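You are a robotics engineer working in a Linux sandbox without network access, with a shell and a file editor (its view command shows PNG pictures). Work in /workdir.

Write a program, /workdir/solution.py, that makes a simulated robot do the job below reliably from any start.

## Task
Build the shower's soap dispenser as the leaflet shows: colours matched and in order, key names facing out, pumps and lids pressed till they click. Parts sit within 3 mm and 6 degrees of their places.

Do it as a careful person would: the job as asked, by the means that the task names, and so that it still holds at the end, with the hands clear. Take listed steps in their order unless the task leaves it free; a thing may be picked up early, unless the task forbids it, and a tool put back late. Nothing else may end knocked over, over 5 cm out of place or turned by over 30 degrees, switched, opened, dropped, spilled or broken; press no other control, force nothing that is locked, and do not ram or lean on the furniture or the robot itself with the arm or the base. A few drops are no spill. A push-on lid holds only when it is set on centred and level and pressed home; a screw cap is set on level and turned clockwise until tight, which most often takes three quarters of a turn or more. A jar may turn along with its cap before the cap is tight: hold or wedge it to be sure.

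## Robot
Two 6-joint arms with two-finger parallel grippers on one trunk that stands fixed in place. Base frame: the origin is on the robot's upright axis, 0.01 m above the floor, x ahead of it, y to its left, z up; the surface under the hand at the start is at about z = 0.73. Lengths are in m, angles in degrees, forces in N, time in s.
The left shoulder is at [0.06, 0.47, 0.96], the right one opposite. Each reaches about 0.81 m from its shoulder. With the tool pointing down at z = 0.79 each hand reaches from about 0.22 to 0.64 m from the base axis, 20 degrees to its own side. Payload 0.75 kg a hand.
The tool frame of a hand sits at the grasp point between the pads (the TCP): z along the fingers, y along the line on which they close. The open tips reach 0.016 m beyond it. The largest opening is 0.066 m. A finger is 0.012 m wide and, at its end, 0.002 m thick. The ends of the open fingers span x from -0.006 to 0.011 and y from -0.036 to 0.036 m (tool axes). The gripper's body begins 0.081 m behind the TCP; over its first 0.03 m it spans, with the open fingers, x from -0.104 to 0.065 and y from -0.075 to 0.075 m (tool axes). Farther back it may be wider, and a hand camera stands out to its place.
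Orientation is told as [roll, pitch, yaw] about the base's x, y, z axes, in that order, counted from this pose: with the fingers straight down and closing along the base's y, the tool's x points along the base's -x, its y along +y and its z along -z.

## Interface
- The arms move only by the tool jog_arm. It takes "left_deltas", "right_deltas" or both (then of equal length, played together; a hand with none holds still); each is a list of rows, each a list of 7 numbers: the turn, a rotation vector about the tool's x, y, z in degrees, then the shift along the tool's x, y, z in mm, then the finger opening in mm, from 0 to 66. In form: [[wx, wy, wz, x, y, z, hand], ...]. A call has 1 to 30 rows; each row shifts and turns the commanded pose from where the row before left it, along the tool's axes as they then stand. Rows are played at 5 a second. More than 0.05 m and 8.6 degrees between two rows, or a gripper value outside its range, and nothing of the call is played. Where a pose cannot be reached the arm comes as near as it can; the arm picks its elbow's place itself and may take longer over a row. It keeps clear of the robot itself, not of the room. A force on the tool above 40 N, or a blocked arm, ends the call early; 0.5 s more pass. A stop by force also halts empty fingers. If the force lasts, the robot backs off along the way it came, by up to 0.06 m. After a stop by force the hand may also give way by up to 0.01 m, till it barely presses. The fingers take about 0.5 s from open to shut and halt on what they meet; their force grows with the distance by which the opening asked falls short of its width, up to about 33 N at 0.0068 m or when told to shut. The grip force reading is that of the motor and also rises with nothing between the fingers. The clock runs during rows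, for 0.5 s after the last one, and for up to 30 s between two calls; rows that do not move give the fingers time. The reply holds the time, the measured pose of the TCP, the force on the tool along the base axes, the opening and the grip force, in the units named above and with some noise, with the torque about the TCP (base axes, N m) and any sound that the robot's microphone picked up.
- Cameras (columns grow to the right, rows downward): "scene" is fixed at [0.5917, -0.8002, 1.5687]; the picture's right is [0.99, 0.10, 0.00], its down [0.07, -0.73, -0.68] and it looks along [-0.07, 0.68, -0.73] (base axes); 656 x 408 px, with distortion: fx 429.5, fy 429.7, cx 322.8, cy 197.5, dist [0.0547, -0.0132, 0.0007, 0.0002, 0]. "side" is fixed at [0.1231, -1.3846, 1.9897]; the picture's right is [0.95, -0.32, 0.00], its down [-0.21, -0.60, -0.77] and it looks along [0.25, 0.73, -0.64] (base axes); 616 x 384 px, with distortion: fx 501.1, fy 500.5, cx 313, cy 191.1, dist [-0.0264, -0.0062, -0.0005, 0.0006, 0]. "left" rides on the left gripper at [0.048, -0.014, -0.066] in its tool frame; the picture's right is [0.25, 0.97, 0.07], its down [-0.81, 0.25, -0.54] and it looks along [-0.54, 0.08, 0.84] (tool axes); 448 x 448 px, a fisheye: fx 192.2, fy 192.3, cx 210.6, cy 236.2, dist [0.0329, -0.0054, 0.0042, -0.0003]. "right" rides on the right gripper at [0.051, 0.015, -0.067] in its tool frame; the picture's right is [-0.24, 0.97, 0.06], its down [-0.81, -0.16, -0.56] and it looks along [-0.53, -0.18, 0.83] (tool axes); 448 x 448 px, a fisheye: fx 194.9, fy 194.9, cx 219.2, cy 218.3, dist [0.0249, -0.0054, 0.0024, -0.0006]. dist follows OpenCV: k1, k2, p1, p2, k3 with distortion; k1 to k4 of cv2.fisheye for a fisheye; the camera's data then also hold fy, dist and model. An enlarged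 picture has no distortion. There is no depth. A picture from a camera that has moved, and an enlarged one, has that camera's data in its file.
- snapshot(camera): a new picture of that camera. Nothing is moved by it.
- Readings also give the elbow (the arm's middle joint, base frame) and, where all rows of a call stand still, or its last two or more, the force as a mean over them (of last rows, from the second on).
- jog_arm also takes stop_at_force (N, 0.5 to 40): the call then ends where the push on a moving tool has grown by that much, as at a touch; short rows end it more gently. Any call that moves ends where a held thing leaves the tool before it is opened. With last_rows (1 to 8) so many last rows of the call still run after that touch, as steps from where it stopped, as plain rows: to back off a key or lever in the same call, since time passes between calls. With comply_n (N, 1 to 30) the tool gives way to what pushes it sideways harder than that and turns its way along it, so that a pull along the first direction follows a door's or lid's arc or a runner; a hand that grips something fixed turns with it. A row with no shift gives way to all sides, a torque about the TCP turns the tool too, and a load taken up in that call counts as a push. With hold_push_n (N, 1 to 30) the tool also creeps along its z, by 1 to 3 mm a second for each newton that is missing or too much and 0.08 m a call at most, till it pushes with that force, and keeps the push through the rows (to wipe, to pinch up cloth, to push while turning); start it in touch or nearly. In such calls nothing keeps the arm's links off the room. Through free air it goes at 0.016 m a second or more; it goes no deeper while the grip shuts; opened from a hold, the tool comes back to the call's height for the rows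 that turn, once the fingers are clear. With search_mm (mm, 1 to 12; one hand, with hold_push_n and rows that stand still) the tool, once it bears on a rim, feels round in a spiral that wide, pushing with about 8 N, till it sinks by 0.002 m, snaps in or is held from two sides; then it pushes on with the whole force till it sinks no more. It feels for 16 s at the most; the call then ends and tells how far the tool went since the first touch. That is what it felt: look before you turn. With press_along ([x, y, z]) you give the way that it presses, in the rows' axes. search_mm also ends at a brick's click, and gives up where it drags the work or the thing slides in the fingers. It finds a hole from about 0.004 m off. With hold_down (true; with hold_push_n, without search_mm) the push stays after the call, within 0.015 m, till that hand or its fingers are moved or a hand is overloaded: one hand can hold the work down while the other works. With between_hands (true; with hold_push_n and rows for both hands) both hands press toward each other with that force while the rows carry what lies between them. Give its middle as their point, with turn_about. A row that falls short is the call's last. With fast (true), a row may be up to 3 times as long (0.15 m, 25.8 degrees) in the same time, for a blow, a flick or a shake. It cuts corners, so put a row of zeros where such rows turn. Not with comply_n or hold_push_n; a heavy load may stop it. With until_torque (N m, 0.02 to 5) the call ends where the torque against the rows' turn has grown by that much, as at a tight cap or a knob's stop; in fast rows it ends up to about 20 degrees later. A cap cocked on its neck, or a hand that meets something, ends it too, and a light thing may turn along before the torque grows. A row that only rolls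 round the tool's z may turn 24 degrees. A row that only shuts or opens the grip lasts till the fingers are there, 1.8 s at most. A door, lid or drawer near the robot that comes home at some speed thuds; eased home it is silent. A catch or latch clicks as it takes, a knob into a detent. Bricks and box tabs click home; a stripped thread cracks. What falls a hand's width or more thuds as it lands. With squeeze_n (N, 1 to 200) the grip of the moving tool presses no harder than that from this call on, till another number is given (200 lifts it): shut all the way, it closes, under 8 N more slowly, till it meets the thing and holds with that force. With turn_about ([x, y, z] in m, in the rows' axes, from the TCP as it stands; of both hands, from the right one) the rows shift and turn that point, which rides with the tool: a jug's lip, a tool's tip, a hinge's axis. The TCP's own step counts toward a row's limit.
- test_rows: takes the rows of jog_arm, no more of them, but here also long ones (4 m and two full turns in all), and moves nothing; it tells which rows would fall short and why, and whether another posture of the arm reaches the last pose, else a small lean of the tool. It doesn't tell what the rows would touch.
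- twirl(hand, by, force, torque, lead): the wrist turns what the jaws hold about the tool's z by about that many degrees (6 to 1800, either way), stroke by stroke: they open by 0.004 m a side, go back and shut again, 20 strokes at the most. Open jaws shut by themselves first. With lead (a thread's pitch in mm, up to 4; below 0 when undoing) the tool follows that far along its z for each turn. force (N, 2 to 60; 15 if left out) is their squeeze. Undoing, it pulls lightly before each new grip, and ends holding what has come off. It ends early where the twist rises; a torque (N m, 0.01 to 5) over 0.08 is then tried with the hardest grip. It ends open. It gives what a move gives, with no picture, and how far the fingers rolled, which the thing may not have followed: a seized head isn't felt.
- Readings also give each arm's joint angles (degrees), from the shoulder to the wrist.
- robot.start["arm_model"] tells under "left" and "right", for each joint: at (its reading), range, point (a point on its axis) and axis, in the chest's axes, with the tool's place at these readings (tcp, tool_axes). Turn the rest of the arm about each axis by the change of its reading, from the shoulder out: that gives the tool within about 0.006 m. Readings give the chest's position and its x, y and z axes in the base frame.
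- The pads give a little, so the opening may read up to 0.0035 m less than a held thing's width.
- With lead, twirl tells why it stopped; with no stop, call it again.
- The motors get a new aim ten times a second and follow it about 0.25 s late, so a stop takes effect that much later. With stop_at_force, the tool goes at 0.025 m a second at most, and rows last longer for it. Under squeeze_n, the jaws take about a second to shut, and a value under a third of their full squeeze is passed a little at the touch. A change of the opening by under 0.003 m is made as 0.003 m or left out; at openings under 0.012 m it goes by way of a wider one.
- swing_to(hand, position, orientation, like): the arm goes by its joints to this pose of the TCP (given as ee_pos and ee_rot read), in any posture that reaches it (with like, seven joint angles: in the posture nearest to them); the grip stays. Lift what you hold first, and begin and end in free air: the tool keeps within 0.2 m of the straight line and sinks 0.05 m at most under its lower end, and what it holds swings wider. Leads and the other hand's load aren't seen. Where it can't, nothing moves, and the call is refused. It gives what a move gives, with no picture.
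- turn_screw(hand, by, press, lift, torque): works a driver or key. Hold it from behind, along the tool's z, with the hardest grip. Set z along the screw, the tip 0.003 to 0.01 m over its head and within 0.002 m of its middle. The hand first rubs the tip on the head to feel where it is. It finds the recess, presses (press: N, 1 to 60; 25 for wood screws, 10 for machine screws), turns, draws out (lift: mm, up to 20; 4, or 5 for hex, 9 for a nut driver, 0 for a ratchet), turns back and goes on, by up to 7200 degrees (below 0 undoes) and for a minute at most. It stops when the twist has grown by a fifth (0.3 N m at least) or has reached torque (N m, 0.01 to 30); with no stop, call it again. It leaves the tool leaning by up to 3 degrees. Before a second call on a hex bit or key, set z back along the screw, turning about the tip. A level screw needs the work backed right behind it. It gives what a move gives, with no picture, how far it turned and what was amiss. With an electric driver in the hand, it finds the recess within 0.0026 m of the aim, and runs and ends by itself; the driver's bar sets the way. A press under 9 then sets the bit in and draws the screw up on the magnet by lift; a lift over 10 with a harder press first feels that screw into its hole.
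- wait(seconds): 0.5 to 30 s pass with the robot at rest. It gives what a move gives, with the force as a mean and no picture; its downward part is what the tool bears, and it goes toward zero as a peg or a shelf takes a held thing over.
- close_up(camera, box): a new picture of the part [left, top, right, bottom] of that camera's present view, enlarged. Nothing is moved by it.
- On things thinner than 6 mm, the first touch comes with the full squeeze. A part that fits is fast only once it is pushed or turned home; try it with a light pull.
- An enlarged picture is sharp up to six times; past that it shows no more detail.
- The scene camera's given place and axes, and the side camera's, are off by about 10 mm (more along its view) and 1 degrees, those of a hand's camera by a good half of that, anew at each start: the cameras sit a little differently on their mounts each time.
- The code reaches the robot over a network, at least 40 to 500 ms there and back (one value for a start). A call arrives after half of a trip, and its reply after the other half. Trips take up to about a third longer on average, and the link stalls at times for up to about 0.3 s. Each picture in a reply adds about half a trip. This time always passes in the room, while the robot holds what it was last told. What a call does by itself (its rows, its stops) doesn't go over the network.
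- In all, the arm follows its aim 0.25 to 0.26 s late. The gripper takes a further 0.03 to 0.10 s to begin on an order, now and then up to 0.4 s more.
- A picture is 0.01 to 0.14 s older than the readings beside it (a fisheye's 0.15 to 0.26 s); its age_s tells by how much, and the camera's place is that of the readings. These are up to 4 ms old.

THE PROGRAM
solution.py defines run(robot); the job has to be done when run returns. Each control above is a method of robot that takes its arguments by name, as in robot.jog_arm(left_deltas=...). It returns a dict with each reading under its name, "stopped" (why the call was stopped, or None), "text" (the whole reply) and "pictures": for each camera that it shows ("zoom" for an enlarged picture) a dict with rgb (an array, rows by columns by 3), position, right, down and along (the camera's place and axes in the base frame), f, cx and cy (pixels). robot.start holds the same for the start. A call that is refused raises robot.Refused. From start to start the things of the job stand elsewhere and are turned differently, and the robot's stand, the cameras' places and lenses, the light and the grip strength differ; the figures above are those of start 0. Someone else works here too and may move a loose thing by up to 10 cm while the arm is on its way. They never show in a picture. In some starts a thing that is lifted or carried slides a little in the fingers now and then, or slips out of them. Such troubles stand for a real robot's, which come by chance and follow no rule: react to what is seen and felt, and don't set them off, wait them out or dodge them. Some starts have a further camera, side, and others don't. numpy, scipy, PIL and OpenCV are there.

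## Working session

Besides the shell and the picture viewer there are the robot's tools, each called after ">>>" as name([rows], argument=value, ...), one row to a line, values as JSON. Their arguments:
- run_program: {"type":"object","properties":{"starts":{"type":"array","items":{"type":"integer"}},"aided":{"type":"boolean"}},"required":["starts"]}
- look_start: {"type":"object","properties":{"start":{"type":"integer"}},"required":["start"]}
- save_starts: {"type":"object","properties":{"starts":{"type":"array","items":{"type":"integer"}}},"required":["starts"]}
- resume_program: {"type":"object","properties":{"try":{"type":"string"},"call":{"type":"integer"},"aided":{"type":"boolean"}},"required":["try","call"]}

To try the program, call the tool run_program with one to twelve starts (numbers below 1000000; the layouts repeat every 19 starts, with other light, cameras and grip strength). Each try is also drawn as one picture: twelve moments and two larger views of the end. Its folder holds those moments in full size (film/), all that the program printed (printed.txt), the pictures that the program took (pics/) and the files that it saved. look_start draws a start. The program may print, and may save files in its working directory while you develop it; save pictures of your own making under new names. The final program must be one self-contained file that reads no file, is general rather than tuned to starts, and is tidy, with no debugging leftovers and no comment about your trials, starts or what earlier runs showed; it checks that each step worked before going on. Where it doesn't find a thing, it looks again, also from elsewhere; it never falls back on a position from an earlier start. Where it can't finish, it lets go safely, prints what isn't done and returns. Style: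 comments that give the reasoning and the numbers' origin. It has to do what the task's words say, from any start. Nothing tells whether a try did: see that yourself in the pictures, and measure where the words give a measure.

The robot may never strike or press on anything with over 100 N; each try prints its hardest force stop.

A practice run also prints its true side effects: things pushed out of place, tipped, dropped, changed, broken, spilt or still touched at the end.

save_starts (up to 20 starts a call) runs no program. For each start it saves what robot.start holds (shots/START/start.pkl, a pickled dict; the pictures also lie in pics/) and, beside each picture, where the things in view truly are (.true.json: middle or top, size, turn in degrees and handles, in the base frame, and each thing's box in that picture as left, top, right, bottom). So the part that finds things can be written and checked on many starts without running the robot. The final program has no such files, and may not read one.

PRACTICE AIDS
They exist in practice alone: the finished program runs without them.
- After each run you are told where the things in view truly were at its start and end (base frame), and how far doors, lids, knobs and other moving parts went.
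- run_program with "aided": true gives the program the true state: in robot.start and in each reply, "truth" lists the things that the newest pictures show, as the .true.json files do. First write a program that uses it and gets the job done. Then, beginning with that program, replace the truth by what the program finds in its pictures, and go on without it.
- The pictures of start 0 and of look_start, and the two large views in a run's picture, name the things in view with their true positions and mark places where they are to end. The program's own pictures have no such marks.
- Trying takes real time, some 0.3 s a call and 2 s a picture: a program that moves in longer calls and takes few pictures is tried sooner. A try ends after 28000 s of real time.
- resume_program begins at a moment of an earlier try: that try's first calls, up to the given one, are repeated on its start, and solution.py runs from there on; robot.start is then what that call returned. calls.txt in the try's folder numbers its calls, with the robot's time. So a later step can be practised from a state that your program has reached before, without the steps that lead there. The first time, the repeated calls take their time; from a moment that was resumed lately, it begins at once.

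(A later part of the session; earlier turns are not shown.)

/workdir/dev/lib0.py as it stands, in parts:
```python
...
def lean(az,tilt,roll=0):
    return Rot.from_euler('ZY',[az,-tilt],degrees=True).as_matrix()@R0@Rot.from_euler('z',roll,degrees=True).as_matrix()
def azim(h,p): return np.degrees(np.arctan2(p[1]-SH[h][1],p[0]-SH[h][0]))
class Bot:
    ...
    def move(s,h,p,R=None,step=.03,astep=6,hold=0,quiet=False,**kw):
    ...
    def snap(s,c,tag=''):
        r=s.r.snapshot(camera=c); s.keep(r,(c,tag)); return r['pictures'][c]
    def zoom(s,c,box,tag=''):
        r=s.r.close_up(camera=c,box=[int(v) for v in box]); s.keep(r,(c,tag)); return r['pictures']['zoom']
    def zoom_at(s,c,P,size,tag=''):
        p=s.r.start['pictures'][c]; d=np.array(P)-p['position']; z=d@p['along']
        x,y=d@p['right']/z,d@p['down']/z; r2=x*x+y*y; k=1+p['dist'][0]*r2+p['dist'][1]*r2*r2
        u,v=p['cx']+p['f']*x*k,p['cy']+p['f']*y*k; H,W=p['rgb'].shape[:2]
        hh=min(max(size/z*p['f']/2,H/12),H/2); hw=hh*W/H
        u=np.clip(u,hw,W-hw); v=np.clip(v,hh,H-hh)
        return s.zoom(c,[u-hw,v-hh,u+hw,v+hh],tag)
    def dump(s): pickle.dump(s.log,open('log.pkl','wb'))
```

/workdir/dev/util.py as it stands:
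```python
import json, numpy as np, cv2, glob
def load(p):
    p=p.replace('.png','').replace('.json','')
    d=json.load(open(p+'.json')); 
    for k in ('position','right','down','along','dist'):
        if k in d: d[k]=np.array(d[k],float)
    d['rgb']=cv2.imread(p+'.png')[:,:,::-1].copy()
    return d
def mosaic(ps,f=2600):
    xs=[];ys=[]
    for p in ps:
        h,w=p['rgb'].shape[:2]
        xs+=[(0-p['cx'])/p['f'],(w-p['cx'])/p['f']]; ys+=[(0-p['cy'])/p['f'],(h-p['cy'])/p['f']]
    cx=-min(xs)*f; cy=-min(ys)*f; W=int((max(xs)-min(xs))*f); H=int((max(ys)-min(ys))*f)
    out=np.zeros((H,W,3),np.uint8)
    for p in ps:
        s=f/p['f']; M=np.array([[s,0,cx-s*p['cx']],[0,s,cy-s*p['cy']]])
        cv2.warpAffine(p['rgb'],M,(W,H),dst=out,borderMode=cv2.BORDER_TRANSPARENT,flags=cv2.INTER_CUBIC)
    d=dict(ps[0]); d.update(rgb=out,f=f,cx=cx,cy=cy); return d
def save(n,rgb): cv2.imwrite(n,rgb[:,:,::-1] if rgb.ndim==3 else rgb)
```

>>> run_program(starts=[0], aided=true)

```text
start 0: the program ran to its end; ended at 67 s after 71 calls; force stops 0; side effects: none; picture: runs/006_start0/film.png
truly, at the start (base frame, m): check valve middle [0.509, -0.376, 0.743], turned 137.0 degrees; green push key middle [0.731, -0.217, 0.749], turned -32.0 degrees; green soap tank middle [0.68, 0.129, 0.775], turned 11.0 degrees; filling strainer middle [0.661, -0.06, 0.749], turned -77.0 degrees; check valve middle [0.478, 0.133, 0.743], turned 5.0 degrees; orange push key middle [0.571, -0.405, 0.749], turned -166.0 degrees; orange soap tank middle [0.339, 0.461, 0.775], turned -77.0 degrees; filling strainer middle [0.518, 0.301, 0.749], turned 22.0 degrees; check valve middle [0.742, -0.31, 0.743], turned 40.0 degrees; purple push key middle [0.525, -0.251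, 0.749], turned 19.0 degrees; purple soap tank middle [0.556, 0.178, 0.775], turned 2.0 degrees; filling strainer middle [0.748, -0.423, 0.749], turned -36.0 degrees; lock bar middle [0.452, -0.091, 0.737], turned -72.0 degrees; soap pump middle [0.457, 0.234, 0.749], turned -122.0 degrees; green tank lid middle [0.34, 0.127, 0.745], turned -88.0 degrees; soap pump middle [0.667, -0.138, 0.749], turned 157.0 degrees
truly, at the end (base frame, m): check valve middle [0.509, -0.376, 0.743], turned 137.0 degrees; green push key middle [0.731, -0.217, 0.749], turned -32.0 degrees; green soap tank middle [0.68, 0.129, 0.775], turned 11.0 degrees; filling strainer middle [0.661, -0.06, 0.749], turned -77.0 degrees; check valve middle [0.478, 0.133, 0.743], turned 5.0 degrees; orange push key middle [0.571, -0.405, 0.749], turned -166.0 degrees; orange soap tank middle [0.339, 0.461, 0.775], turned -77.0 degrees; filling strainer middle [0.518, 0.301, 0.749], turned 22.0 degrees; check valve middle [0.742, -0.31, 0.743], turned 40.0 degrees; purple push key middle [0.525, -0.251, 0.749], turned 19.0 degrees; purple soap tank middle [0.556, 0.178, 0.775], turned 2.0 degrees; filling strainer middle [0.748, -0.423, 0.749], turned -36.0 degrees; lock bar middle [0.452, -0.091, 0.737], turned -72.0 degrees; soap pump middle [0.457, 0.234, 0.749], turned -122.0 degrees; green tank lid middle [0.34, 0.127, 0.745], turned -88.0 degrees; soap pump middle [0.667, -0.138, 0.749], turned 157.0 degrees
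0.0], [0.0, 1.0, 0.0], [0.0, 0.0, 1.0]]
right t=53.0 real 0.4 cmd [ 0.45 -0.3   0.95] err [-1.1 -1.8 -3.3] [-0.   0.6 -0.2] F [0.7, -1.0, 1.9] q [23.3, -1.6, 0.0, 121.6, 0.6, 25.6, -0.5] w 0.066 None
right t=54.3 real 0.7 cmd [ 0.5 -0.2  1. ] err [ -3.3  -4.5 -11. ] [-0.7  1.4  0.2] F [-4.4, -3.2, -0.9] q [33.4, 11.0, 0.0, 96.0, -8.4, 40.4, 14.4] w 0.066 None
right t=55.1 real 0.4 cmd [ 0.5 -0.2  1. ] err [ -2.5  -5.  -10.9] [-0.8  1.3 -0.2] F [-3.4, -4.5, -1.1] q [33.5, 11.0, 0.0, 95.9, -9.0, 40.4, 15.3] w 0.066 None
right t=55.9 real 0.4 cmd [ 0.5 -0.2  1. ] err [ -2.5  -5.  -10.9] [-0.8  1.3 -0.2] F [-3.2, -3.0, -1.2] q [33.5, 11.0, 0.0, 95.9, -9.0, 40.4, 15.3] w 0.066 None
0.86002516746521 taken ['stopped', 'text', 'taken', 'truth', 'pictures']
0.5610606670379639 taken ['stopped', 'text', 'taken', 'truth', 'pictures']
0.5186784267425537 1.76 times; it has an f, cx and cy of its own ['stopped', 'text', '1.76 times; it has an f, cx and cy of its own', 'truth', 'pictures']
0.45743703842163086 2.07 times; it has an f, cx and cy of its own ['stopped', 'text', '2.07 times; it has an f, cx and cy of its own', 'truth', 'pictures']
3.9630331993103027 clock: 67.2
left_ee_pos: [0.3338, 0.1148, 1.0317]
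left_ee_rot: [1.0, 0.9, -0.3]
left_wrist_force: [-3.3, 3.3, -1.8]
left_mean force: [-1.94, 2.63, -1.41]
left_torque: [0.01, -0.06, -0.02]
left_grip_width: 0.066
left_grip_force: 0.0
left_joint angles: [52.3, 18.9, 0.0, 69.8, 0.2, 92.7, 51.9]
left_elbow: [0.1541, 0.3489, 1.225]
right_ee_pos: [0.4975, -0.205, 0.9892]
right_ee_rot: [-0.3, -33.5, 23.5]
right_wrist_force: [-4.4, -3.0, -0.2]
right_mean force: [-4.1, -3.43, -0.71]
right_torque: [-0.01, -0.02, 0.04]
right_grip_width: 0.066
right_grip_force: 0.1
right_joint angles: [33.5, 11.1, 0.0, 95.9, -9.0, 40.4, 15.3]
right_elbow: [0.157, -0.4063, 1.243]
chest position: [0.0002, 0.0002, 0.96]
chest axes: [[1.0, 0.0, 0.0], [0.0, 1.0, 0.0], [0.0, 0.0, 1.0]] ['stopped', 'text', 'clock', 'left_ee_pos', 'left_ee_rot', 'left_wrist_force', 'left_mean force', 'left_torque', 'left_grip_width', 'left_grip_force', 'left_joint angles', 'left_elbow', 'right_ee_pos', 'right_ee_rot', 'right_wrist_force', 'right_mean force', 'right_torque', 'right_grip_width', 'right_grip_force', 'right_joint angles', 'right_elbow', 'chest position', 'chest axes', 'truth', 'pictures']
right hand would fall short: row 1 (row 1: joint 2 at its end (1 is at the shoulder); short by 0.181 m and 0.0 degrees; no clear posture reaches the last pose from here)
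```

```bash
cd /workdir; cut -c1-420 $(ls -d runs/*|tail -1)/printed.txt
```

```text
right t=0.8 real 0.4 cmd [ 0.3178 -0.1545  1.066 ] err [0.4 0.3 0. ] [ 0.1 -0.1 -0. ] F [0.9, 0.9, 2.0] q [50.7, 10.4, 0.0, 75.6, 0.0, 95.2, 50.5] w 0.066 None
clock: 0.8
left_ee_pos: [0.3339, 0.1148, 1.0317]
left_ee_rot: [1.0, 0.9, -0.3]
left_wrist_force: [-2.5, 2.6, -1.5]
left_mean force: [-1.74, 1.91, -1.2]
left_torque: [0.0, -0.07, 0.03]
left_grip_width: 0.066
left_grip_force: 0.1
left_joint angles: [52.3, 18.9, 0.0, 69.8, 0.2, 92.7, 51.9]
left_elbow: [0.1541, 0.3489, 1.225]
right_ee_pos: [0.3182, -0.1542, 1.066]
right_ee_rot: [-0.8, 0.7, 0.2]
right_wrist_force: [0.9, 0.9, 2.0]
right_mean force: [1.47, 1.82, 1.24]
right_torque: [-0.01, 0.05, -0.01]
right_grip_width: 0.066
right_grip_force: 0.1
right_joint angles: [50.7, 10.4, 0.0, 75.6, 0.0, 95.2, 50.5]
right_elbow: [0.131, -0.3829, 1.244]
right joints allow a turn about the tool's z of: [120.0, -220.0]
chest position: [0.0002, 0.0002, 0.96]
chest axes: [[1.0, 0.0, 0.0], [0.0, 1.0, 0.0], [0.0, 0.0, 1.0]] ['stopped', 'text', 'clock', 'left_ee_pos', 'left_ee_rot', 'left_wrist_force', 'left_mean force', 'left_torque', 'left_grip_width', 'left_grip_force', 'left_joint angles', 'left_elbow', 'right_ee_pos', 'right_ee_rot', 'right_wrist_force', 'right_mean force', 'right_torque', 'right_grip_width', 'right_grip_force', 'right_joint angles', 'right_elbow', "rig
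right t=1.6 real 0.4 cmd [ 0.3178 -0.1545  1.066 ] err [0.4 0.3 0. ] [ 0.1 -0.1 -0. ] F [0.0, 2.1, 1.0] q [50.7, 10.4, 0.0, 75.6, 0.0, 95.2, 50.5] w 0.066 None
right t=3.2 real 0.7 cmd [ 0.4178 -0.2545  1.066 ] err [-2.3 -0.7  1.3] [ 0.4  0.2 -0.2] F [-5.9, -3.3, -2.2] q [31.1, 11.9, 0.0, 73.2, 0.1, 96.0, 31.1] w 0.066 None
right t=4.0 real 0.4 cmd [ 0.4178 -0.2545  1.066 ] err [-2.3 -0.8  1.3] [ 0.4  0.2 -0.2] F [-4.5, -3.2, -2.9] q [31.1, 11.9, 0.0, 73.2, 0.1, 96.0, 31.0] w 0.066 None
right t=4.8 real 0.4 cmd [ 0.4178 -0.2545  1.066 ] err [-2.3 -0.8  1.3] [ 0.4  0.2 -0.2] F [-4.7, -3.2, -3.5] q [31.1, 11.9, 0.0, 73.2, 0.1, 96.0, 31.0] w 0.066 None
right t=5.7 real 0.4 cmd [ 0.4178 -0.2545  1.066 ] err [-2.3 -0.8  1.3] [ 0.4  0.2 -0.2] F [-4.6, -3.0, -3.0] q [31.1, 11.9, 0.0, 73.2, 0.1, 96.0, 31.0] w 0.066 None
right t=7.9 real 1.4 cmd [ 0.45 -0.3   0.95] err [-0.1  2.1 -1.7] [0.1 0.9 0.1] F [3.8, 2.8, -0.2] q [23.6, -1.3, 0.0, 120.8, 0.9, 26.4, -0.6] w 0.066 None
right t=8.7 real 0.4 cmd [ 0.45 -0.3   0.95] err [-0.2  2.4 -2. ] [0.3 0.9 0.1] F [4.4, 2.9, -0.4] q [23.6, -1.3, 0.0, 120.9, 1.1, 26.1, -0.8] w 0.066 None
right t=9.6 real 0.4 cmd [ 0.45 -0.3   0.95] err [-0.2  2.4 -2. ] [0.3 0.9 0.1] F [3.6, 3.3, -0.3] q [23.6, -1.3, 0.0, 120.9, 1.1, 26.1, -0.8] w 0.066 None
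right t=10.5 real 0.6 cmd [ 0.451 -0.3    0.95 ] err [-1.2  2.4 -2. ] [0.3 0.9 0.1] F [3.3, 2.6, -0.6] q [23.6, -1.3, 0.0, 120.9, 1.1, 26.1, -0.8] w 0.066 None
right t=11.3 real 0.4 cmd [ 0.452 -0.3    0.95 ] err [-2.2  2.5 -2. ] [0.2 0.9 0.2] F [1.2, 1.9, -0.6] q [23.6, -1.3, 0.0, 120.9, 1.2, 26.1, -0.9] w 0.066 None
right t=12.1 real 0.7 cmd [ 0.453 -0.3    0.95 ] err [-3.1  2.3 -2. ] [0.2 0.9 0.2] F [-0.5, 0.9, 0.2] q [23.6, -1.3, 0.0, 120.9, 1.2, 26.1, -0.9] w 0.066 None
right t=12.9 real 0.4 cmd [ 0.454 -0.3    0.95 ] err [-3.9  1.9 -2. ] [0.2 0.9 0.2] F [-3.1, -0.8, -1.0] q [23.5, -1.3, 0.0, 120.9, 1.3, 26.2, -1.1] w 0.066 None
right t=13.7 real 0.4 cmd [ 0.455 -0.3    0.95 ] err [-4.1  1.3 -1.3] [0.2 0.9 0.2] F [-4.0, -0.9, -1.1] q [23.4, -1.3, 0.0, 120.7, 1.5, 26.3, -1.4] w 0.066 None
right t=14.5 real 0.4 cmd [ 0.456 -0.3    0.95 ] err [-4.5  1.7 -0.3] [0.3 0.7 0.2] F [-5.1, -1.1, -0.3] q [23.4, -1.3, 0.0, 120.6, 1.5, 26.3, -1.4] w 0.066 None
right t=15.3 real 0.4 cmd [ 0.455 -0.3    0.95 ] err [-3.5  1.7 -0.3] [0.3 0.7 0.2] F [-4.2, -0.3, 0.1] q [23.4, -1.3, 0.0, 120.6, 1.5, 26.3, -1.4] w 0.066 None
right t=16.1 real 0.4 cmd [ 0.454 -0.3    0.95 ] err [-2.5  1.7 -0.3] [0.3 0.7 0.2] F [-1.8, -1.0, 0.1] q [23.4, -1.3, 0.0, 120.6, 1.5, 26.3, -1.4] w 0.066 None
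right t=16.9 real 0.4 cmd [ 0.453 -0.3    0.95 ] err [-1.5  1.6 -0.3] [0.3 0.7 0.2] F [-0.7, 0.0, -0.1] q [23.4, -1.3, 0.0, 120.6, 1.5, 26.3, -1.4] w 0.066 None
right t=18.0 real 0.7 cmd [ 0.452 -0.3    0.95 ] err [-0.4  1.3 -0.3] [0.3 0.7 0.1] F [2.0, 0.3, 0.6] q [23.4, -1.3, 0.0, 120.6, 1.2, 26.3, -1.1] w 0.066 None
right t=18.8 real 0.4 cmd [ 0.451 -0.3    0.95 ] err [ 0.2  0.9 -1.4] [0.2 0.6 0. ] F [3.2, 1.4, 0.3] q [23.4, -1.3, 0.0, 120.8, 1.2, 26.0, -1.0] w 0.066 None
right t=19.6 real 0.4 cmd [ 0.45 -0.3   0.95] err [ 0.4  0.3 -2.4] [0.1 0.7 0. ] F [4.4, 1.4, 0.4] q [23.4, -1.3, 0.0, 121.0, 1.2, 26.0, -1.0] w 0.066 None
right t=20.4 real 0.4 cmd [ 0.449 -0.3    0.95 ] err [ 1.  -0.1 -2.8] [ 0.1  0.8 -0.1] F [5.6, 1.0, -0.5] q [23.4, -1.3, 0.0, 121.1, 1.0, 26.0, -0.9] w 0.066 None
right t=21.2 real 0.4 cmd [ 0.448 -0.3    0.95 ] err [ 1.6 -0.1 -3.1] [ 0.1  0.8 -0.1] F [5.7, 1.3, -0.2] q [23.4, -1.4, 0.0, 121.3, 1.0, 25.9, -0.9] w 0.066 None
right t=22.0 real 0.4 cmd [ 0.447 -0.3    0.95 ] err [ 0.8 -0.9 -3.4] [ 0.1  0.8 -0.1] F [5.8, 1.9, 0.4] q [23.3, -1.7, 0.0, 121.6, 1.0, 25.9, -0.9] w 0.066 None
right t=22.9 real 0.7 cmd [ 0.446 -0.3    0.95 ] err [ 1.2 -0.6 -3.6] [ 0.1  0.8 -0.1] F [5.5, 1.6, 0.5] q [23.5, -1.7, 0.0, 121.8, 0.9, 25.7, -0.6] w 0.066 None
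right t=23.7 real 0.4 cmd [ 0.45 -0.3   0.95] err [-2.9 -0.3 -3.6] [ 0.2  0.8 -0.1] F [-1.9, 0.3, -1.4] q [23.5, -1.7, 0.0, 121.8, 1.1, 25.7, -0.7] w 0.066 None
right t=24.5 real 0.4 cmd [ 0.45  -0.299  0.95 ] err [-2.8 -1.5 -3.6] [0.1 0.8 0. ] F [-0.6, -1.0, -1.8] q [23.5, -1.7, 0.0, 121.8, 1.0, 25.7, -0.7] w 0.066 None
right t=25.3 real 0.4 cmd [ 0.45  -0.298  0.95 ] err [-2.9 -2.3 -3.6] [ 0.1  0.8 -0.1] F [-1.6, -2.1, -1.5] q [23.5, -1.7, 0.0, 121.8, 0.8, 25.7, -0.5] w 0.066 None
right t=26.1 real 0.4 cmd [ 0.45  -0.297  0.95 ] err [-2.5 -2.2 -2.5] [ 0.2  0.6 -0.1] F [-3.1, -2.7, -1.2] q [23.7, -1.7, 0.0, 121.6, 0.5, 25.7, -0.1] w 0.066 None
right t=26.9 real 0.4 cmd [ 0.45  -0.296  0.95 ] err [-2.9 -2.3 -2.3] [ 0.2  0.6 -0.1] F [-3.3, -2.2, -0.2] q [23.8, -1.7, 0.0, 121.6, 0.3, 25.7, 0.3] w 0.066 None
right t=27.8 real 0.4 cmd [ 0.45  -0.295  0.95 ] err [-3.  -2.9 -2.4] [ 0.2  0.6 -0.1] F [-2.7, -3.6, -0.8] q [23.9, -1.7, 0.0, 121.6, 0.1, 25.7, 0.5] w 0.066 None
right t=28.6 real 0.6 cmd [ 0.45  -0.294  0.95 ] err [-3.2 -3.1 -2.4] [ 0.2  0.6 -0.1] F [-3.5, -2.0, -0.5] q [24.1, -1.7, 0.0, 121.6, -0.1, 25.7, 0.8] w 0.066 None
right t=29.4 real 0.4 cmd [ 0.45  -0.295  0.95 ] err [-3.3 -1.1 -2. ] [ 0.2  0.6 -0.1] F [-2.7, -0.3, -0.1] q [24.2, -1.7, 0.0, 121.5, -0.2, 25.8, 1.0] w 0.066 None
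right t=30.2 real 0.4 cmd [ 0.45  -0.296  0.95 ] err [-3.5  0.1 -2. ] [ 0.3  0.7 -0. ] F [-2.5, -0.8, -0.4] q [24.2, -1.7, 0.0, 121.5, 0.0, 25.8, 0.8] w 0.066 None
right t=31.1 real 0.4 cmd [ 0.45  -0.297  0.95 ] err [-3.5  1.4 -2. ] [0.3 0.7 0.1] F [-2.5, 0.1, -0.5] q [24.2, -1.7, 0.0, 121.5, 0.2, 25.8, 0.6] w 0.066 None
right t=31.9 real 0.4 cmd [ 0.45  -0.298  0.95 ] err [-3.4  2.1 -2. ] [0.3 0.7 0.2] F [-1.1, 0.6, 0.0] q [24.1, -1.7, 0.0, 121.5, 0.5, 25.8, 0.1] w 0.066 None
right t=32.7 real 0.4 cmd [ 0.45  -0.299  0.95 ] err [-3.2  2.6 -2. ] [0.3 0.7 0.2] F [-1.2, 0.3, 0.3] q [24.0, -1.7, 0.0, 121.5, 0.7, 25.8, -0.2] w 0.066 None
right t=33.5 real 0.4 cmd [ 0.45 -0.3   0.95] err [-2.5  2.1 -2. ] [0.3 0.7 0.2] F [0.0, -0.3, -0.2] q [23.7, -1.7, 0.0, 121.5, 1.1, 25.8, -0.7] w 0.066 None
right t=34.3 real 0.6 cmd [ 0.45  -0.301  0.95 ] err [-2.1  2.3 -1.9] [0.3 0.7 0.2] F [1.6, 1.3, -0.1] q [23.6, -1.7, 0.0, 121.5, 1.3, 25.8, -1.1] w 0.066 None
right t=35.1 real 0.4 cmd [ 0.45  -0.302  0.95 ] err [-1.8  2.5 -2. ] [0.3 0.7 0.2] F [1.6, 1.9, 1.3] q [23.4, -1.7, 0.0, 121.5, 1.5, 25.8, -1.5] w 0.066 None
right t=35.9 real 0.4 cmd [ 0.45  -0.303  0.95 ] err [-1.6  3.  -2. ] [0.3 0.7 0.3] F [2.0, 1.5, 0.1] q [23.3, -1.7, 0.0, 121.5, 1.7, 25.8, -1.8] w 0.066 None
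right t=36.7 real 0.4 cmd [ 0.45  -0.304  0.95 ] err [-1.2  3.1 -2. ] [0.3 0.7 0.3] F [3.7, 2.3, 0.3] q [23.1, -1.7, 0.0, 121.5, 1.9, 25.8, -2.1] w 0.066 None
right t=37.5 real 0.4 cmd [ 0.45 -0.3   0.95] err [-1.1 -1.2 -2. ] [ 0.3  0.7 -0.1] F [0.7, -1.2, 0.1] q [23.2, -1.7, 0.0, 121.5, 1.2, 25.8, -1.1] w 0.066 None
right t=38.3 real 0.4 cmd [ 0.45  -0.3    0.951] err [-1.3 -1.  -3.1] [ 0.2  0.6 -0.1] F [1.1, -0.4, -1.6] q [23.3, -1.7, 0.0, 121.5, 1.1, 25.8, -1.0] w 0.066 None
right t=39.1 real 0.4 cmd [ 0.45  -0.3    0.952] err [-1.8 -1.3 -4.4] [ 0.1  0.8 -0.1] F [0.9, 0.5, -1.7] q [23.3, -1.7, 0.0, 121.5, 1.1, 26.0, -1.0] w 0.066 None
right t=40.0 real 0.6 cmd [ 0.45  -0.3    0.953] err [-2.1 -1.4 -5.6] [ 0.   1.  -0.1] F [-0.1, -1.2, -2.3] q [23.3, -1.7, 0.0, 121.5, 1.1, 26.1, -1.0] w 0.066 None
right t=40.8 real 0.4 cmd [ 0.45  -0.3    0.954] err [-2.8 -1.4 -6.8] [-0.1  1.2 -0.1] F [-0.4, -0.3, -4.2] q [23.3, -1.7, 0.0, 121.5, 1.1, 26.4, -1.0] w 0.066 None
right t=41.6 real 0.4 cmd [ 0.45  -0.3    0.955] err [-3.1 -1.6 -8.1] [-0.1  1.4 -0.1] F [0.5, -0.4, -3.6] q [23.3, -1.7, 0.0, 121.5, 1.1, 26.6, -1.0] w 0.066 None
right t=42.4 real 0.4 cmd [ 0.45  -0.3    0.956] err [-2.7 -1.4 -8.3] [-0.1  1.3 -0.1] F [-0.1, -0.9, -3.3] q [23.3, -1.7, 0.0, 121.3, 1.1, 26.7, -1.0] w 0.066 None
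right t=43.2 real 0.4 cmd [ 0.45  -0.3    0.955] err [-2.7 -1.4 -7.3] [-0.1  1.3 -0.1] F [0.7, 0.8, -4.1] q [23.3, -1.7, 0.0, 121.3, 1.1, 26.7, -1.0] w 0.066 None
right t=44.0 real 0.4 cmd [ 0.45  -0.3    0.954] err [-2.6 -1.6 -6.3] [-0.1  1.3 -0.1] F [1.2, 0.6, -1.5] q [23.3, -1.7, 0.0, 121.3, 1.1, 26.7, -1.0] w 0.066 None
right t=44.9 real 0.4 cmd [ 0.45  -0.3    0.953] err [-2.2 -1.4 -5. ] [-0.   1.1 -0.1] F [1.5, 0.9, -1.5] q [23.3, -1.7, 0.0, 121.3, 1.1, 26.5, -1.0] w 0.066 None
right t=45.6 real 0.6 cmd [ 0.45  -0.3    0.952] err [-1.9 -1.3 -3.9] [ 0.   1.  -0.1] F [-0.9, -0.1, -0.6] q [23.3, -1.7, 0.0, 121.3, 1.1, 26.4, -1.0] w 0.066 None
right t=46.5 real 0.4 cmd [ 0.45  -0.3    0.951] err [-1.2 -1.  -2.2] [ 0.1  0.8 -0.1] F [1.9, -0.8, -0.5] q [23.3, -1.7, 0.0, 121.3, 1.1, 26.2, -1.0] w 0.066 None
right t=47.3 real 0.4 cmd [ 0.45 -0.3   0.95] err [-0.2 -0.6 -0.6] [ 0.3  0.4 -0.1] F [2.1, -0.1, 1.0] q [23.3, -1.7, 0.0, 121.3, 1.1, 25.8, -1.0] w 0.066 None
right t=48.1 real 0.4 cmd [ 0.45  -0.3    0.949] err [-0.1 -0.6  0.5] [ 0.3  0.4 -0.1] F [1.5, -0.1, 0.0] q [23.3, -1.7, 0.0, 121.3, 1.1, 25.8, -1.0] w 0.066 None
right t=48.9 real 0.4 cmd [ 0.45  -0.3    0.948] err [ 0.3 -0.3  1.8] [ 0.4  0.1 -0.1] F [1.6, 0.2, 0.9] q [23.3, -1.7, 0.0, 121.4, 1.1, 25.3, -1.0] w 0.066 None
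right t=49.7 real 0.4 cmd [ 0.45  -0.3    0.947] err [ 0.1 -0.4  2.3] [ 0.4  0.1 -0.1] F [1.7, -0.3, 0.7] q [23.3, -1.7, 0.0, 121.5, 1.2, 25.2, -1.0] w 0.066 None
right t=50.5 real 0.4 cmd [ 0.45  -0.3    0.946] err [ 0.3 -0.3  3.4] [ 0.5 -0.  -0.1] F [0.8, -0.6, 1.6] q [23.3, -1.7, 0.0, 121.5, 1.2, 25.1, -1.0] w 0.066 None
right t=51.3 real 0.6 cmd [ 0.45 -0.3   0.95] err [-1.1 -1.  -2. ] [ 0.3  0.6 -0. ] F [0.8, 0.4, -0.2] q [23.3, -1.7, 0.0, 121.5, 1.2, 25.6, -1.0] w 0.066 None
right t=52.1 real 0.4 cmd [ 0.45 -0.3   0.95] err [-1.1 -1.8 -3.1] [-0.   0.6 -0.2] F [0.5, 0.0, 2.3] q [23.3, -1.6, 0.0, 121.6, 0.6, 25.6, -0.5] w 0.066 None
clock: 52.1
left_ee_pos: [0.3338, 0.1148, 1.0317]
left_ee_rot: [1.0, 0.9, -0.3]
left_wrist_force: [-2.2, 2.6, -2.0]
left_torque: [-0.04, -0.09, -0.03]
left_grip_width: 0.066
left_grip_force: 0.0
left_joint angles: [52.3, 18.9, 0.0, 69.8, 0.2, 92.7, 51.9]
left_elbow: [0.1541, 0.3489, 1.225]
right_ee_pos: [0.4489, -0.3018, 0.9469]
right_ee_rot: [0.3, -34.4, 23.2]
right_wrist_force: [0.5, 0.0, 2.3]
right_torque: [-0.03, 0.0, 0.03]
right_grip_width: 0.066
right_grip_force: 0.1
right_joint angles: [23.3, -1.6, 0.0, 121.6, 0.6, 25.6, -0.5]
right_elbow: [0.1069, -0.45, 1.2619]
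chest position: [0.0002, 0.0002, 0.96]
chest axes: [[1.0, 0.0, 0.0], [0.0, 1.0, 0.0], [0.0, 0.0, 1.0]]
right t=53.0 real 0.4 cmd [ 0.45 -0.3   0.95] err [-1.1 -1.8 -3.3] [-0.   0.6 -0.2] F [0.7, -1.0, 1.9] q [23.3, -1.6, 0.0, 121.6, 0.6, 25.6, -0.5] w 0.066 None
right t=54.3 real 0.7 cmd [ 0.5 -0.2  1. ] err [ -3.3  -4.5 -11. ] [-0.7  1.4  0.2] F [-4.4, -3.2, -0.9] q [33.4, 11.0, 0.0, 96.0, -8.4, 40.4, 14.4] w 0.066 None
right t=55.1 real 0.4 cmd [ 0.5 -0.2  1. ] err [ -2.5  -5.  -10.9] [-0.8  1.3 -0.2] F [-3.4, -4.5, -1.1] q [33.5, 11.0, 0.0, 95.9, -9.0, 40.4, 15.3] w 0.066 None
right t=55.9 real 0.4 cmd [ 0.5 -0.2  1. ] err [ -2.5  -5.  -10.9] [-0.8  1.3 -0.2] F [-3.2, -3.0, -1.2] q [33.5, 11.0, 0.0, 95.9, -9.0, 40.4, 15.3] w 0.066 None
0.86002516746521 taken ['stopped', 'text', 'taken', 'truth', 'pictures']
0.5610606670379639 taken ['stopped', 'text', 'taken', 'truth', 'pictures']
0.5186784267425537 1.76 times; it has an f, cx and cy of its own ['stopped', 'text', '1.76 times; it has an f, cx and cy of its own', 'truth', 'pictures']
0.45743703842163086 2.07 times; it has an f, cx and cy of its own ['stopped', 'text', '2.07 times; it has an f, cx and cy of its own', 'truth', 'pictures']
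3.9630331993103027 clock: 67.2
left_ee_pos: [0.3338, 0.1148, 1.0317]
left_ee_rot: [1.0, 0.9, -0.3]
left_wrist_force: [-3.3, 3.3, -1.8]
left_mean force: [-1.94, 2.63, -1.41]
left_torque: [0.01, -0.06, -0.02]
left_grip_width: 0.066
left_grip_force: 0.0
left_joint angles: [52.3, 18.9, 0.0, 69.8, 0.2, 92.7, 51.9]
left_elbow: [0.1541, 0.3489, 1.225]
right_ee_pos: [0.4975, -0.205, 0.9892]
right_ee_rot: [-0.3, -33.5, 23.5]
right_wrist_force: [-4.4, -3.0, -0.2]
right_mean force: [-4.1, -3.43, -0.71]
right_torque: [-0.01, -0.02, 0.04]
right_grip_width: 0.066
right_grip_force: 0.1
right_joint angles: [33.5, 11.1, 0.0, 95.9, -9.0, 40.4, 15.3]
right_elbow: [0.157, -0.4063, 1.243]
chest position: [0.0002, 0.0002, 0.96]
chest axes: [[1.0, 0.0, 0.0], [0.0, 1.0, 0.0], [0.0, 0.0, 1.0]] ['stopped', 'text', 'clock', 'left_ee_pos', 'left_ee_rot', 'left_wrist_force', 'left_mean force', 'left_torque', 'left_grip_width', 'left_grip_force', 'left_joint angles', 'left_elbow', 'right_ee_pos', 'right_ee_rot', 'right_wrist_force', 'right_mean force', 'right_torque', 'right_grip_width', 'right_grip_force', 'right_joint angles', 'right_elbow', 'che
right hand would fall short: row 1 (row 1: joint 2 at its end (1 is at the shoulder); short by 0.181 m and 0.0 degrees; no clear posture reaches the last pose from here)
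```

```bash
cd /workdir; cat dev/lib0.py > solution.py; cat >> solution.py <<'E'
def run(robot):
    b=Bot(robot); h='right'
    for box in ([180,180,260,260],[150,150,300,300],[100,100,340,340],[180,80,260,160],[180,30,260,110],[80,100,160,180],[280,180,360,260],[120,40,320,240],[150,120,300,200],[200,100,240,140],[20,180,100,260],[215,250,365,390],[0,0,448,448]):
        z=b.zoom(h,box); print(box,z['f'],z['cx'],z['cy'],z['along'],'x',np.round((np.array([0,448])-z['cx'])/z['f'],3),'y',np.round((np.array([0,448])-z['cy'])/z['f'],3))
    # gripper seen from all sides
    P=np.array([.5,-.35,1.05])
    cam=robot.start['pictures']['scene']['position']
    for roll in (0,45,90,135,170,90,0,-45,-90,-135):
        R=lean(azim(h,P),40,roll); b.move(h,P,R,astep=8,hold=1)
        b.zoom_at('scene',P-R[:,2]*.1,.3,'grip'); b.zoom_at('side',P-R[:,2]*.1,.3,'grip'); b.snap(h,'grip')
    b.move(h,P,lean(azim(h,P),40,0),astep=8)
    for g in (66,40,20,0):
        b.grip[h]=g; b.move(h,P,hold=3); b.snap(h,'w'); b.zoom_at('scene',P-R[:,2]*.05,.15,'w')
    b.dump()
E
```

```text
(no output)
```

>>> run_program(starts=[0], aided=true)

```text
start 0: the program ran to its end; ended at 42 s after 66 calls; force stops 0; side effects: none; picture: runs/007_start0/film.png
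truly, at the start (base frame, m): check valve middle [0.509, -0.376, 0.743], turned 137.0 degrees; green push key middle [0.731, -0.217, 0.749], turned -32.0 degrees; green soap tank middle [0.68, 0.129, 0.775], turned 11.0 degrees; filling strainer middle [0.661, -0.06, 0.749], turned -77.0 degrees; check valve middle [0.478, 0.133, 0.743], turned 5.0 degrees; orange push key middle [0.571, -0.405, 0.749], turned -166.0 degrees; orange soap tank middle [0.339, 0.461, 0.775], turned -77.0 degrees; filling strainer middle [0.518, 0.301, 0.749], turned 22.0 degrees; check valve middle [0.742, -0.31, 0.743], turned 40.0 degrees; purple push key middle [0.525, -0.251, 0.749], turned 19.0 degrees; purple soap tank middle [0.556, 0.178, 0.775], turned 2.0 degrees; filling strainer middle [0.748, -0.423, 0.749], turned -36.0 degrees; lock bar middle [0.452, -0.091, 0.737], turned -72.0 degrees; soap pump middle [0.457, 0.234, 0.749], turned -122.0 degrees; green tank lid middle [0.34, 0.127, 0.745], turned -88.0 degrees; soap pump middle [0.667, -0.138, 0.749], turned 157.0 degrees
truly, at the end (base frame, m): check valve middle [0.509, -0.376, 0.743], turned 137.0 degrees; green push key middle [0.731, -0.217, 0.749], turned -32.0 degrees; green soap tank middle [0.68, 0.129, 0.775], turned 11.0 degrees; filling strainer middle [0.661, -0.06, 0.749], turned -77.0 degrees; check valve middle [0.478, 0.133, 0.743], turned 5.0 degrees; orange push key middle [0.571, -0.405, 0.749], turned -166.0 degrees; orange soap tank middle [0.339, 0.461, 0.775], turned -77.0 degrees; filling strainer middle [0.518, 0.301, 0.749], turned 22.0 degrees; check valve middle [0.742, -0.31, 0.743], turned 40.0 degrees; purple push key middle [0.525, -0.251, 0.749], turned 19.0 degrees; purple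 soap tank middle [0.556, 0.178, 0.775], turned 2.0 degrees; filling strainer middle [0.748, -0.423, 0.749], turned -36.0 degrees; lock bar middle [0.452, -0.091, 0.737], turned -72.0 degrees; soap pump middle [0.457, 0.234, 0.749], turned -122.0 degrees; green tank lid middle [0.34, 0.127, 0.745], turned -88.0 degrees; soap pump middle [0.667, -0.138, 0.749], turned 157.0 degrees
028  2.146] y [-0.028  2.146]
[0, 0, 448, 448] 104.5 223.8 223.8 [ 0.5206 -0.1919 -0.8319] x [-2.142  2.145] y [-2.142  2.145]
right t=4.8 real 1.3 cmd [ 0.5  -0.35  1.05] err [ 0.2  1.4 -2.2] [ 0.4  0.7 -0.1] F [3.5, 1.0, 2.3] q [15.3, -4.4, 0.0, 106.3, 0.5, 38.7, 0.0] w 0.066 None
right t=7.3 real 1.0 cmd [ 0.5  -0.35  1.05] err [-0.2  1.5 -3.7] [0.5 0.7 0.3] F [3.6, 0.5, 0.8] q [15.1, -4.4, 0.0, 106.6, 1.3, 38.4, 44.0] w 0.066 None
right t=9.8 real 1.0 cmd [ 0.5  -0.35  1.05] err [ 0.2  0.2 -4. ] [0.4 0.6 0.1] F [3.8, 1.0, -0.1] q [15.0, -4.4, 0.0, 106.7, 1.1, 38.3, 89.1] w 0.066 None
right t=12.5 real 1.0 cmd [ 0.5  -0.35  1.05] err [-0.2  0.1 -4.8] [ 0.3  0.9 -0. ] F [3.1, 0.6, 0.5] q [15.0, -4.4, 0.0, 106.7, 1.0, 38.4, 134.3] w 0.066 None
right t=14.8 real 0.8 cmd [ 0.5  -0.35  1.05] err [-0.1  0.4 -5.1] [0.3 0.7 0.3] F [2.8, 1.2, -1.1] q [15.0, -4.4, 0.0, 106.8, 1.1, 38.2, 169.0] w 0.066 None
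right t=18.3 real 1.5 cmd [ 0.5  -0.35  1.05] err [-0.3  0.2 -5.3] [ 0.6  0.9 -0.3] F [3.2, 1.2, 0.3] q [15.0, -4.4, 0.0, 106.8, 1.1, 38.3, 89.6] w 0.066 None
right t=22.0 real 1.5 cmd [ 0.5  -0.35  1.05] err [-0.6  1.2 -5. ] [0.7 0.9 0.1] F [1.8, 1.1, -0.5] q [15.0, -4.4, 0.0, 106.8, 1.5, 38.3, -0.9] w 0.066 None
right t=24.6 real 0.9 cmd [ 0.5  -0.35  1.05] err [-1.   0.7 -5.4] [0.6 1.1 0. ] F [1.3, 0.5, -0.4] q [15.0, -4.4, 0.0, 106.8, 1.3, 38.5, -45.7] w 0.066 None
right t=27.1 real 0.9 cmd [ 0.5  -0.35  1.05] err [-0.8  1.  -5.2] [ 0.8  0.9 -0. ] F [1.0, 1.2, -0.4] q [15.0, -4.4, 0.0, 106.8, 1.4, 38.4, -90.7] w 0.066 None
right t=29.6 real 1.0 cmd [ 0.5  -0.35  1.05] err [-0.8  0.2 -5.6] [ 0.6  1.1 -0.2] F [1.8, 1.2, -0.9] q [15.0, -4.4, 0.0, 106.8, 1.1, 38.5, -135.4] w 0.066 None
right t=34.1 real 1.9 cmd [ 0.5  -0.35  1.05] err [-0.7  0.1 -5.5] [0.2 0.9 0.4] F [2.4, 0.3, -1.1] q [15.0, -4.4, 0.0, 106.8, 1.2, 38.5, -1.2] w 0.066 None
right t=35.5 real 0.8 cmd [ 0.5  -0.35  1.05] err [-0.9  0.3 -5.7] [0.4 1.  0.2] F [-0.1, 0.2, -1.1] q [15.0, -4.4, 0.0, 106.8, 1.3, 38.6, -1.0] w 0.066 None
right t=37.5 real 0.7 cmd [ 0.5  -0.35  1.05] err [-1.2  1.  -5.5] [0.6 1.  0.1] F [2.5, 0.9, -0.6] q [15.0, -4.4, 0.0, 106.8, 1.5, 38.5, -1.0] w 0.0401 None
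right t=39.4 real 0.7 cmd [ 0.5  -0.35  1.05] err [-1.1  0.6 -5.5] [0.4 0.9 0.2] F [1.3, -0.3, -0.9] q [15.0, -4.4, 0.0, 106.8, 1.3, 38.5, -1.0] w 0.0201 None
right t=41.4 real 0.7 cmd [ 0.5  -0.35  1.05] err [-0.6 -0.3 -5.3] [ 0.5  1.  -0.1] F [3.5, 0.6, -0.5] q [15.0, -4.4, 0.0, 106.8, 1.0, 38.4, -0.5] w 0.0 None
```

```bash
cd /workdir; D=$(ls -d runs/*|tail -1); cut -c1-220 $D/printed.txt | head -14; ls $D; python3 -c "
import sys; sys.path.insert(0,'dev')
from util import *
import pickle
L=pickle.load(open('$D/log.pkl','rb'))
a=[e['pics']['zoom']['rgb'] for e in L if e['tag']==('scene','grip')]
a=a[:5]+a[7:]+[e['pics']['zoom']['rgb'] for e in L if e['tag']==('scene','w')]
save('pics/grip.png',np.vstack([np.hstack(a[i*3:i*3+3]) for i in range(4)]))
a=[e['pics']['right']['rgb'] for e in L if e['tag']==('right','w')]
save('pics/grip2.png',np.hstack(a))
"
```

```text
[180, 180, 260, 260] 1061.9 219.4 214.0 [ 0.5193 -0.1935 -0.8324] x [-0.207  0.215] y [-0.202  0.22 ]
[150, 150, 300, 300] 521.9 204.7 201.7 [ 0.5199 -0.1927 -0.8322] x [-0.392  0.466] y [-0.386  0.472]
[100, 100, 340, 340] 273.0 221.8 219.6 [ 0.5206 -0.1919 -0.832 ] x [-0.812  0.829] y [-0.804  0.837]
[180, 80, 260, 160] 810.5 219.4 697.2 [ 0.5206 -0.1919 -0.8319] x [-0.271  0.282] y [-0.86  -0.307]
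[180, 30, 260, 110] 554.5 220.3 789.0 [ 0.5206 -0.1919 -0.8319] x [-0.397  0.411] y [-1.423 -0.615]
[80, 100, 160, 180] 654.2 654.9 569.3 [ 0.5206 -0.1919 -0.8319] x [-1.001 -0.316] y [-0.87  -0.185]
[280, 180, 360, 260] 798.5 -257.0 214.9 [ 0.5206 -0.1919 -0.8319] x [0.322 0.883] y [-0.269  0.292]
[120, 40, 320, 240] 277.5 221.5 407.1 [ 0.5206 -0.1919 -0.8319] x [-0.798  0.816] y [-1.467  0.147]
[150, 120, 300, 200] 507.5 204.6 395.8 [ 0.5206 -0.1919 -0.8319] x [-0.403  0.48 ] y [-0.78   0.103]
[200, 100, 240, 140] 1671.3 215.8 1154.0 [ 0.5206 -0.1919 -0.8319] x [-0.129  0.139] y [-0.69  -0.422]
[20, 180, 100, 260] 494.7 791.0 216.7 [ 0.5206 -0.1919 -0.8319] x [-1.599 -0.693] y [-0.438  0.468]
[215, 250, 365, 390] 206.1 5.8 5.8 [ 0.5206 -0.1919 -0.8319] x [-0.028  2.146] y [-0.028  2.146]
[0, 0, 448, 448] 104.5 223.8 223.8 [ 0.5206 -0.1919 -0.8319] x [-2.142  2.145] y [-2.142  2.145]
right t=4.8 real 1.3 cmd [ 0.5  -0.35  1.05] err [ 0.2  1.4 -2.2] [ 0.4  0.7 -0.1] F [3.5, 1.0, 2.3] q [15.3, -4.4, 0.0, 106.3, 0.5, 38.7, 0.0] w 0.066 None
calls.txt
film
film.png
log.pkl
pics
printed.txt
solution.py
```

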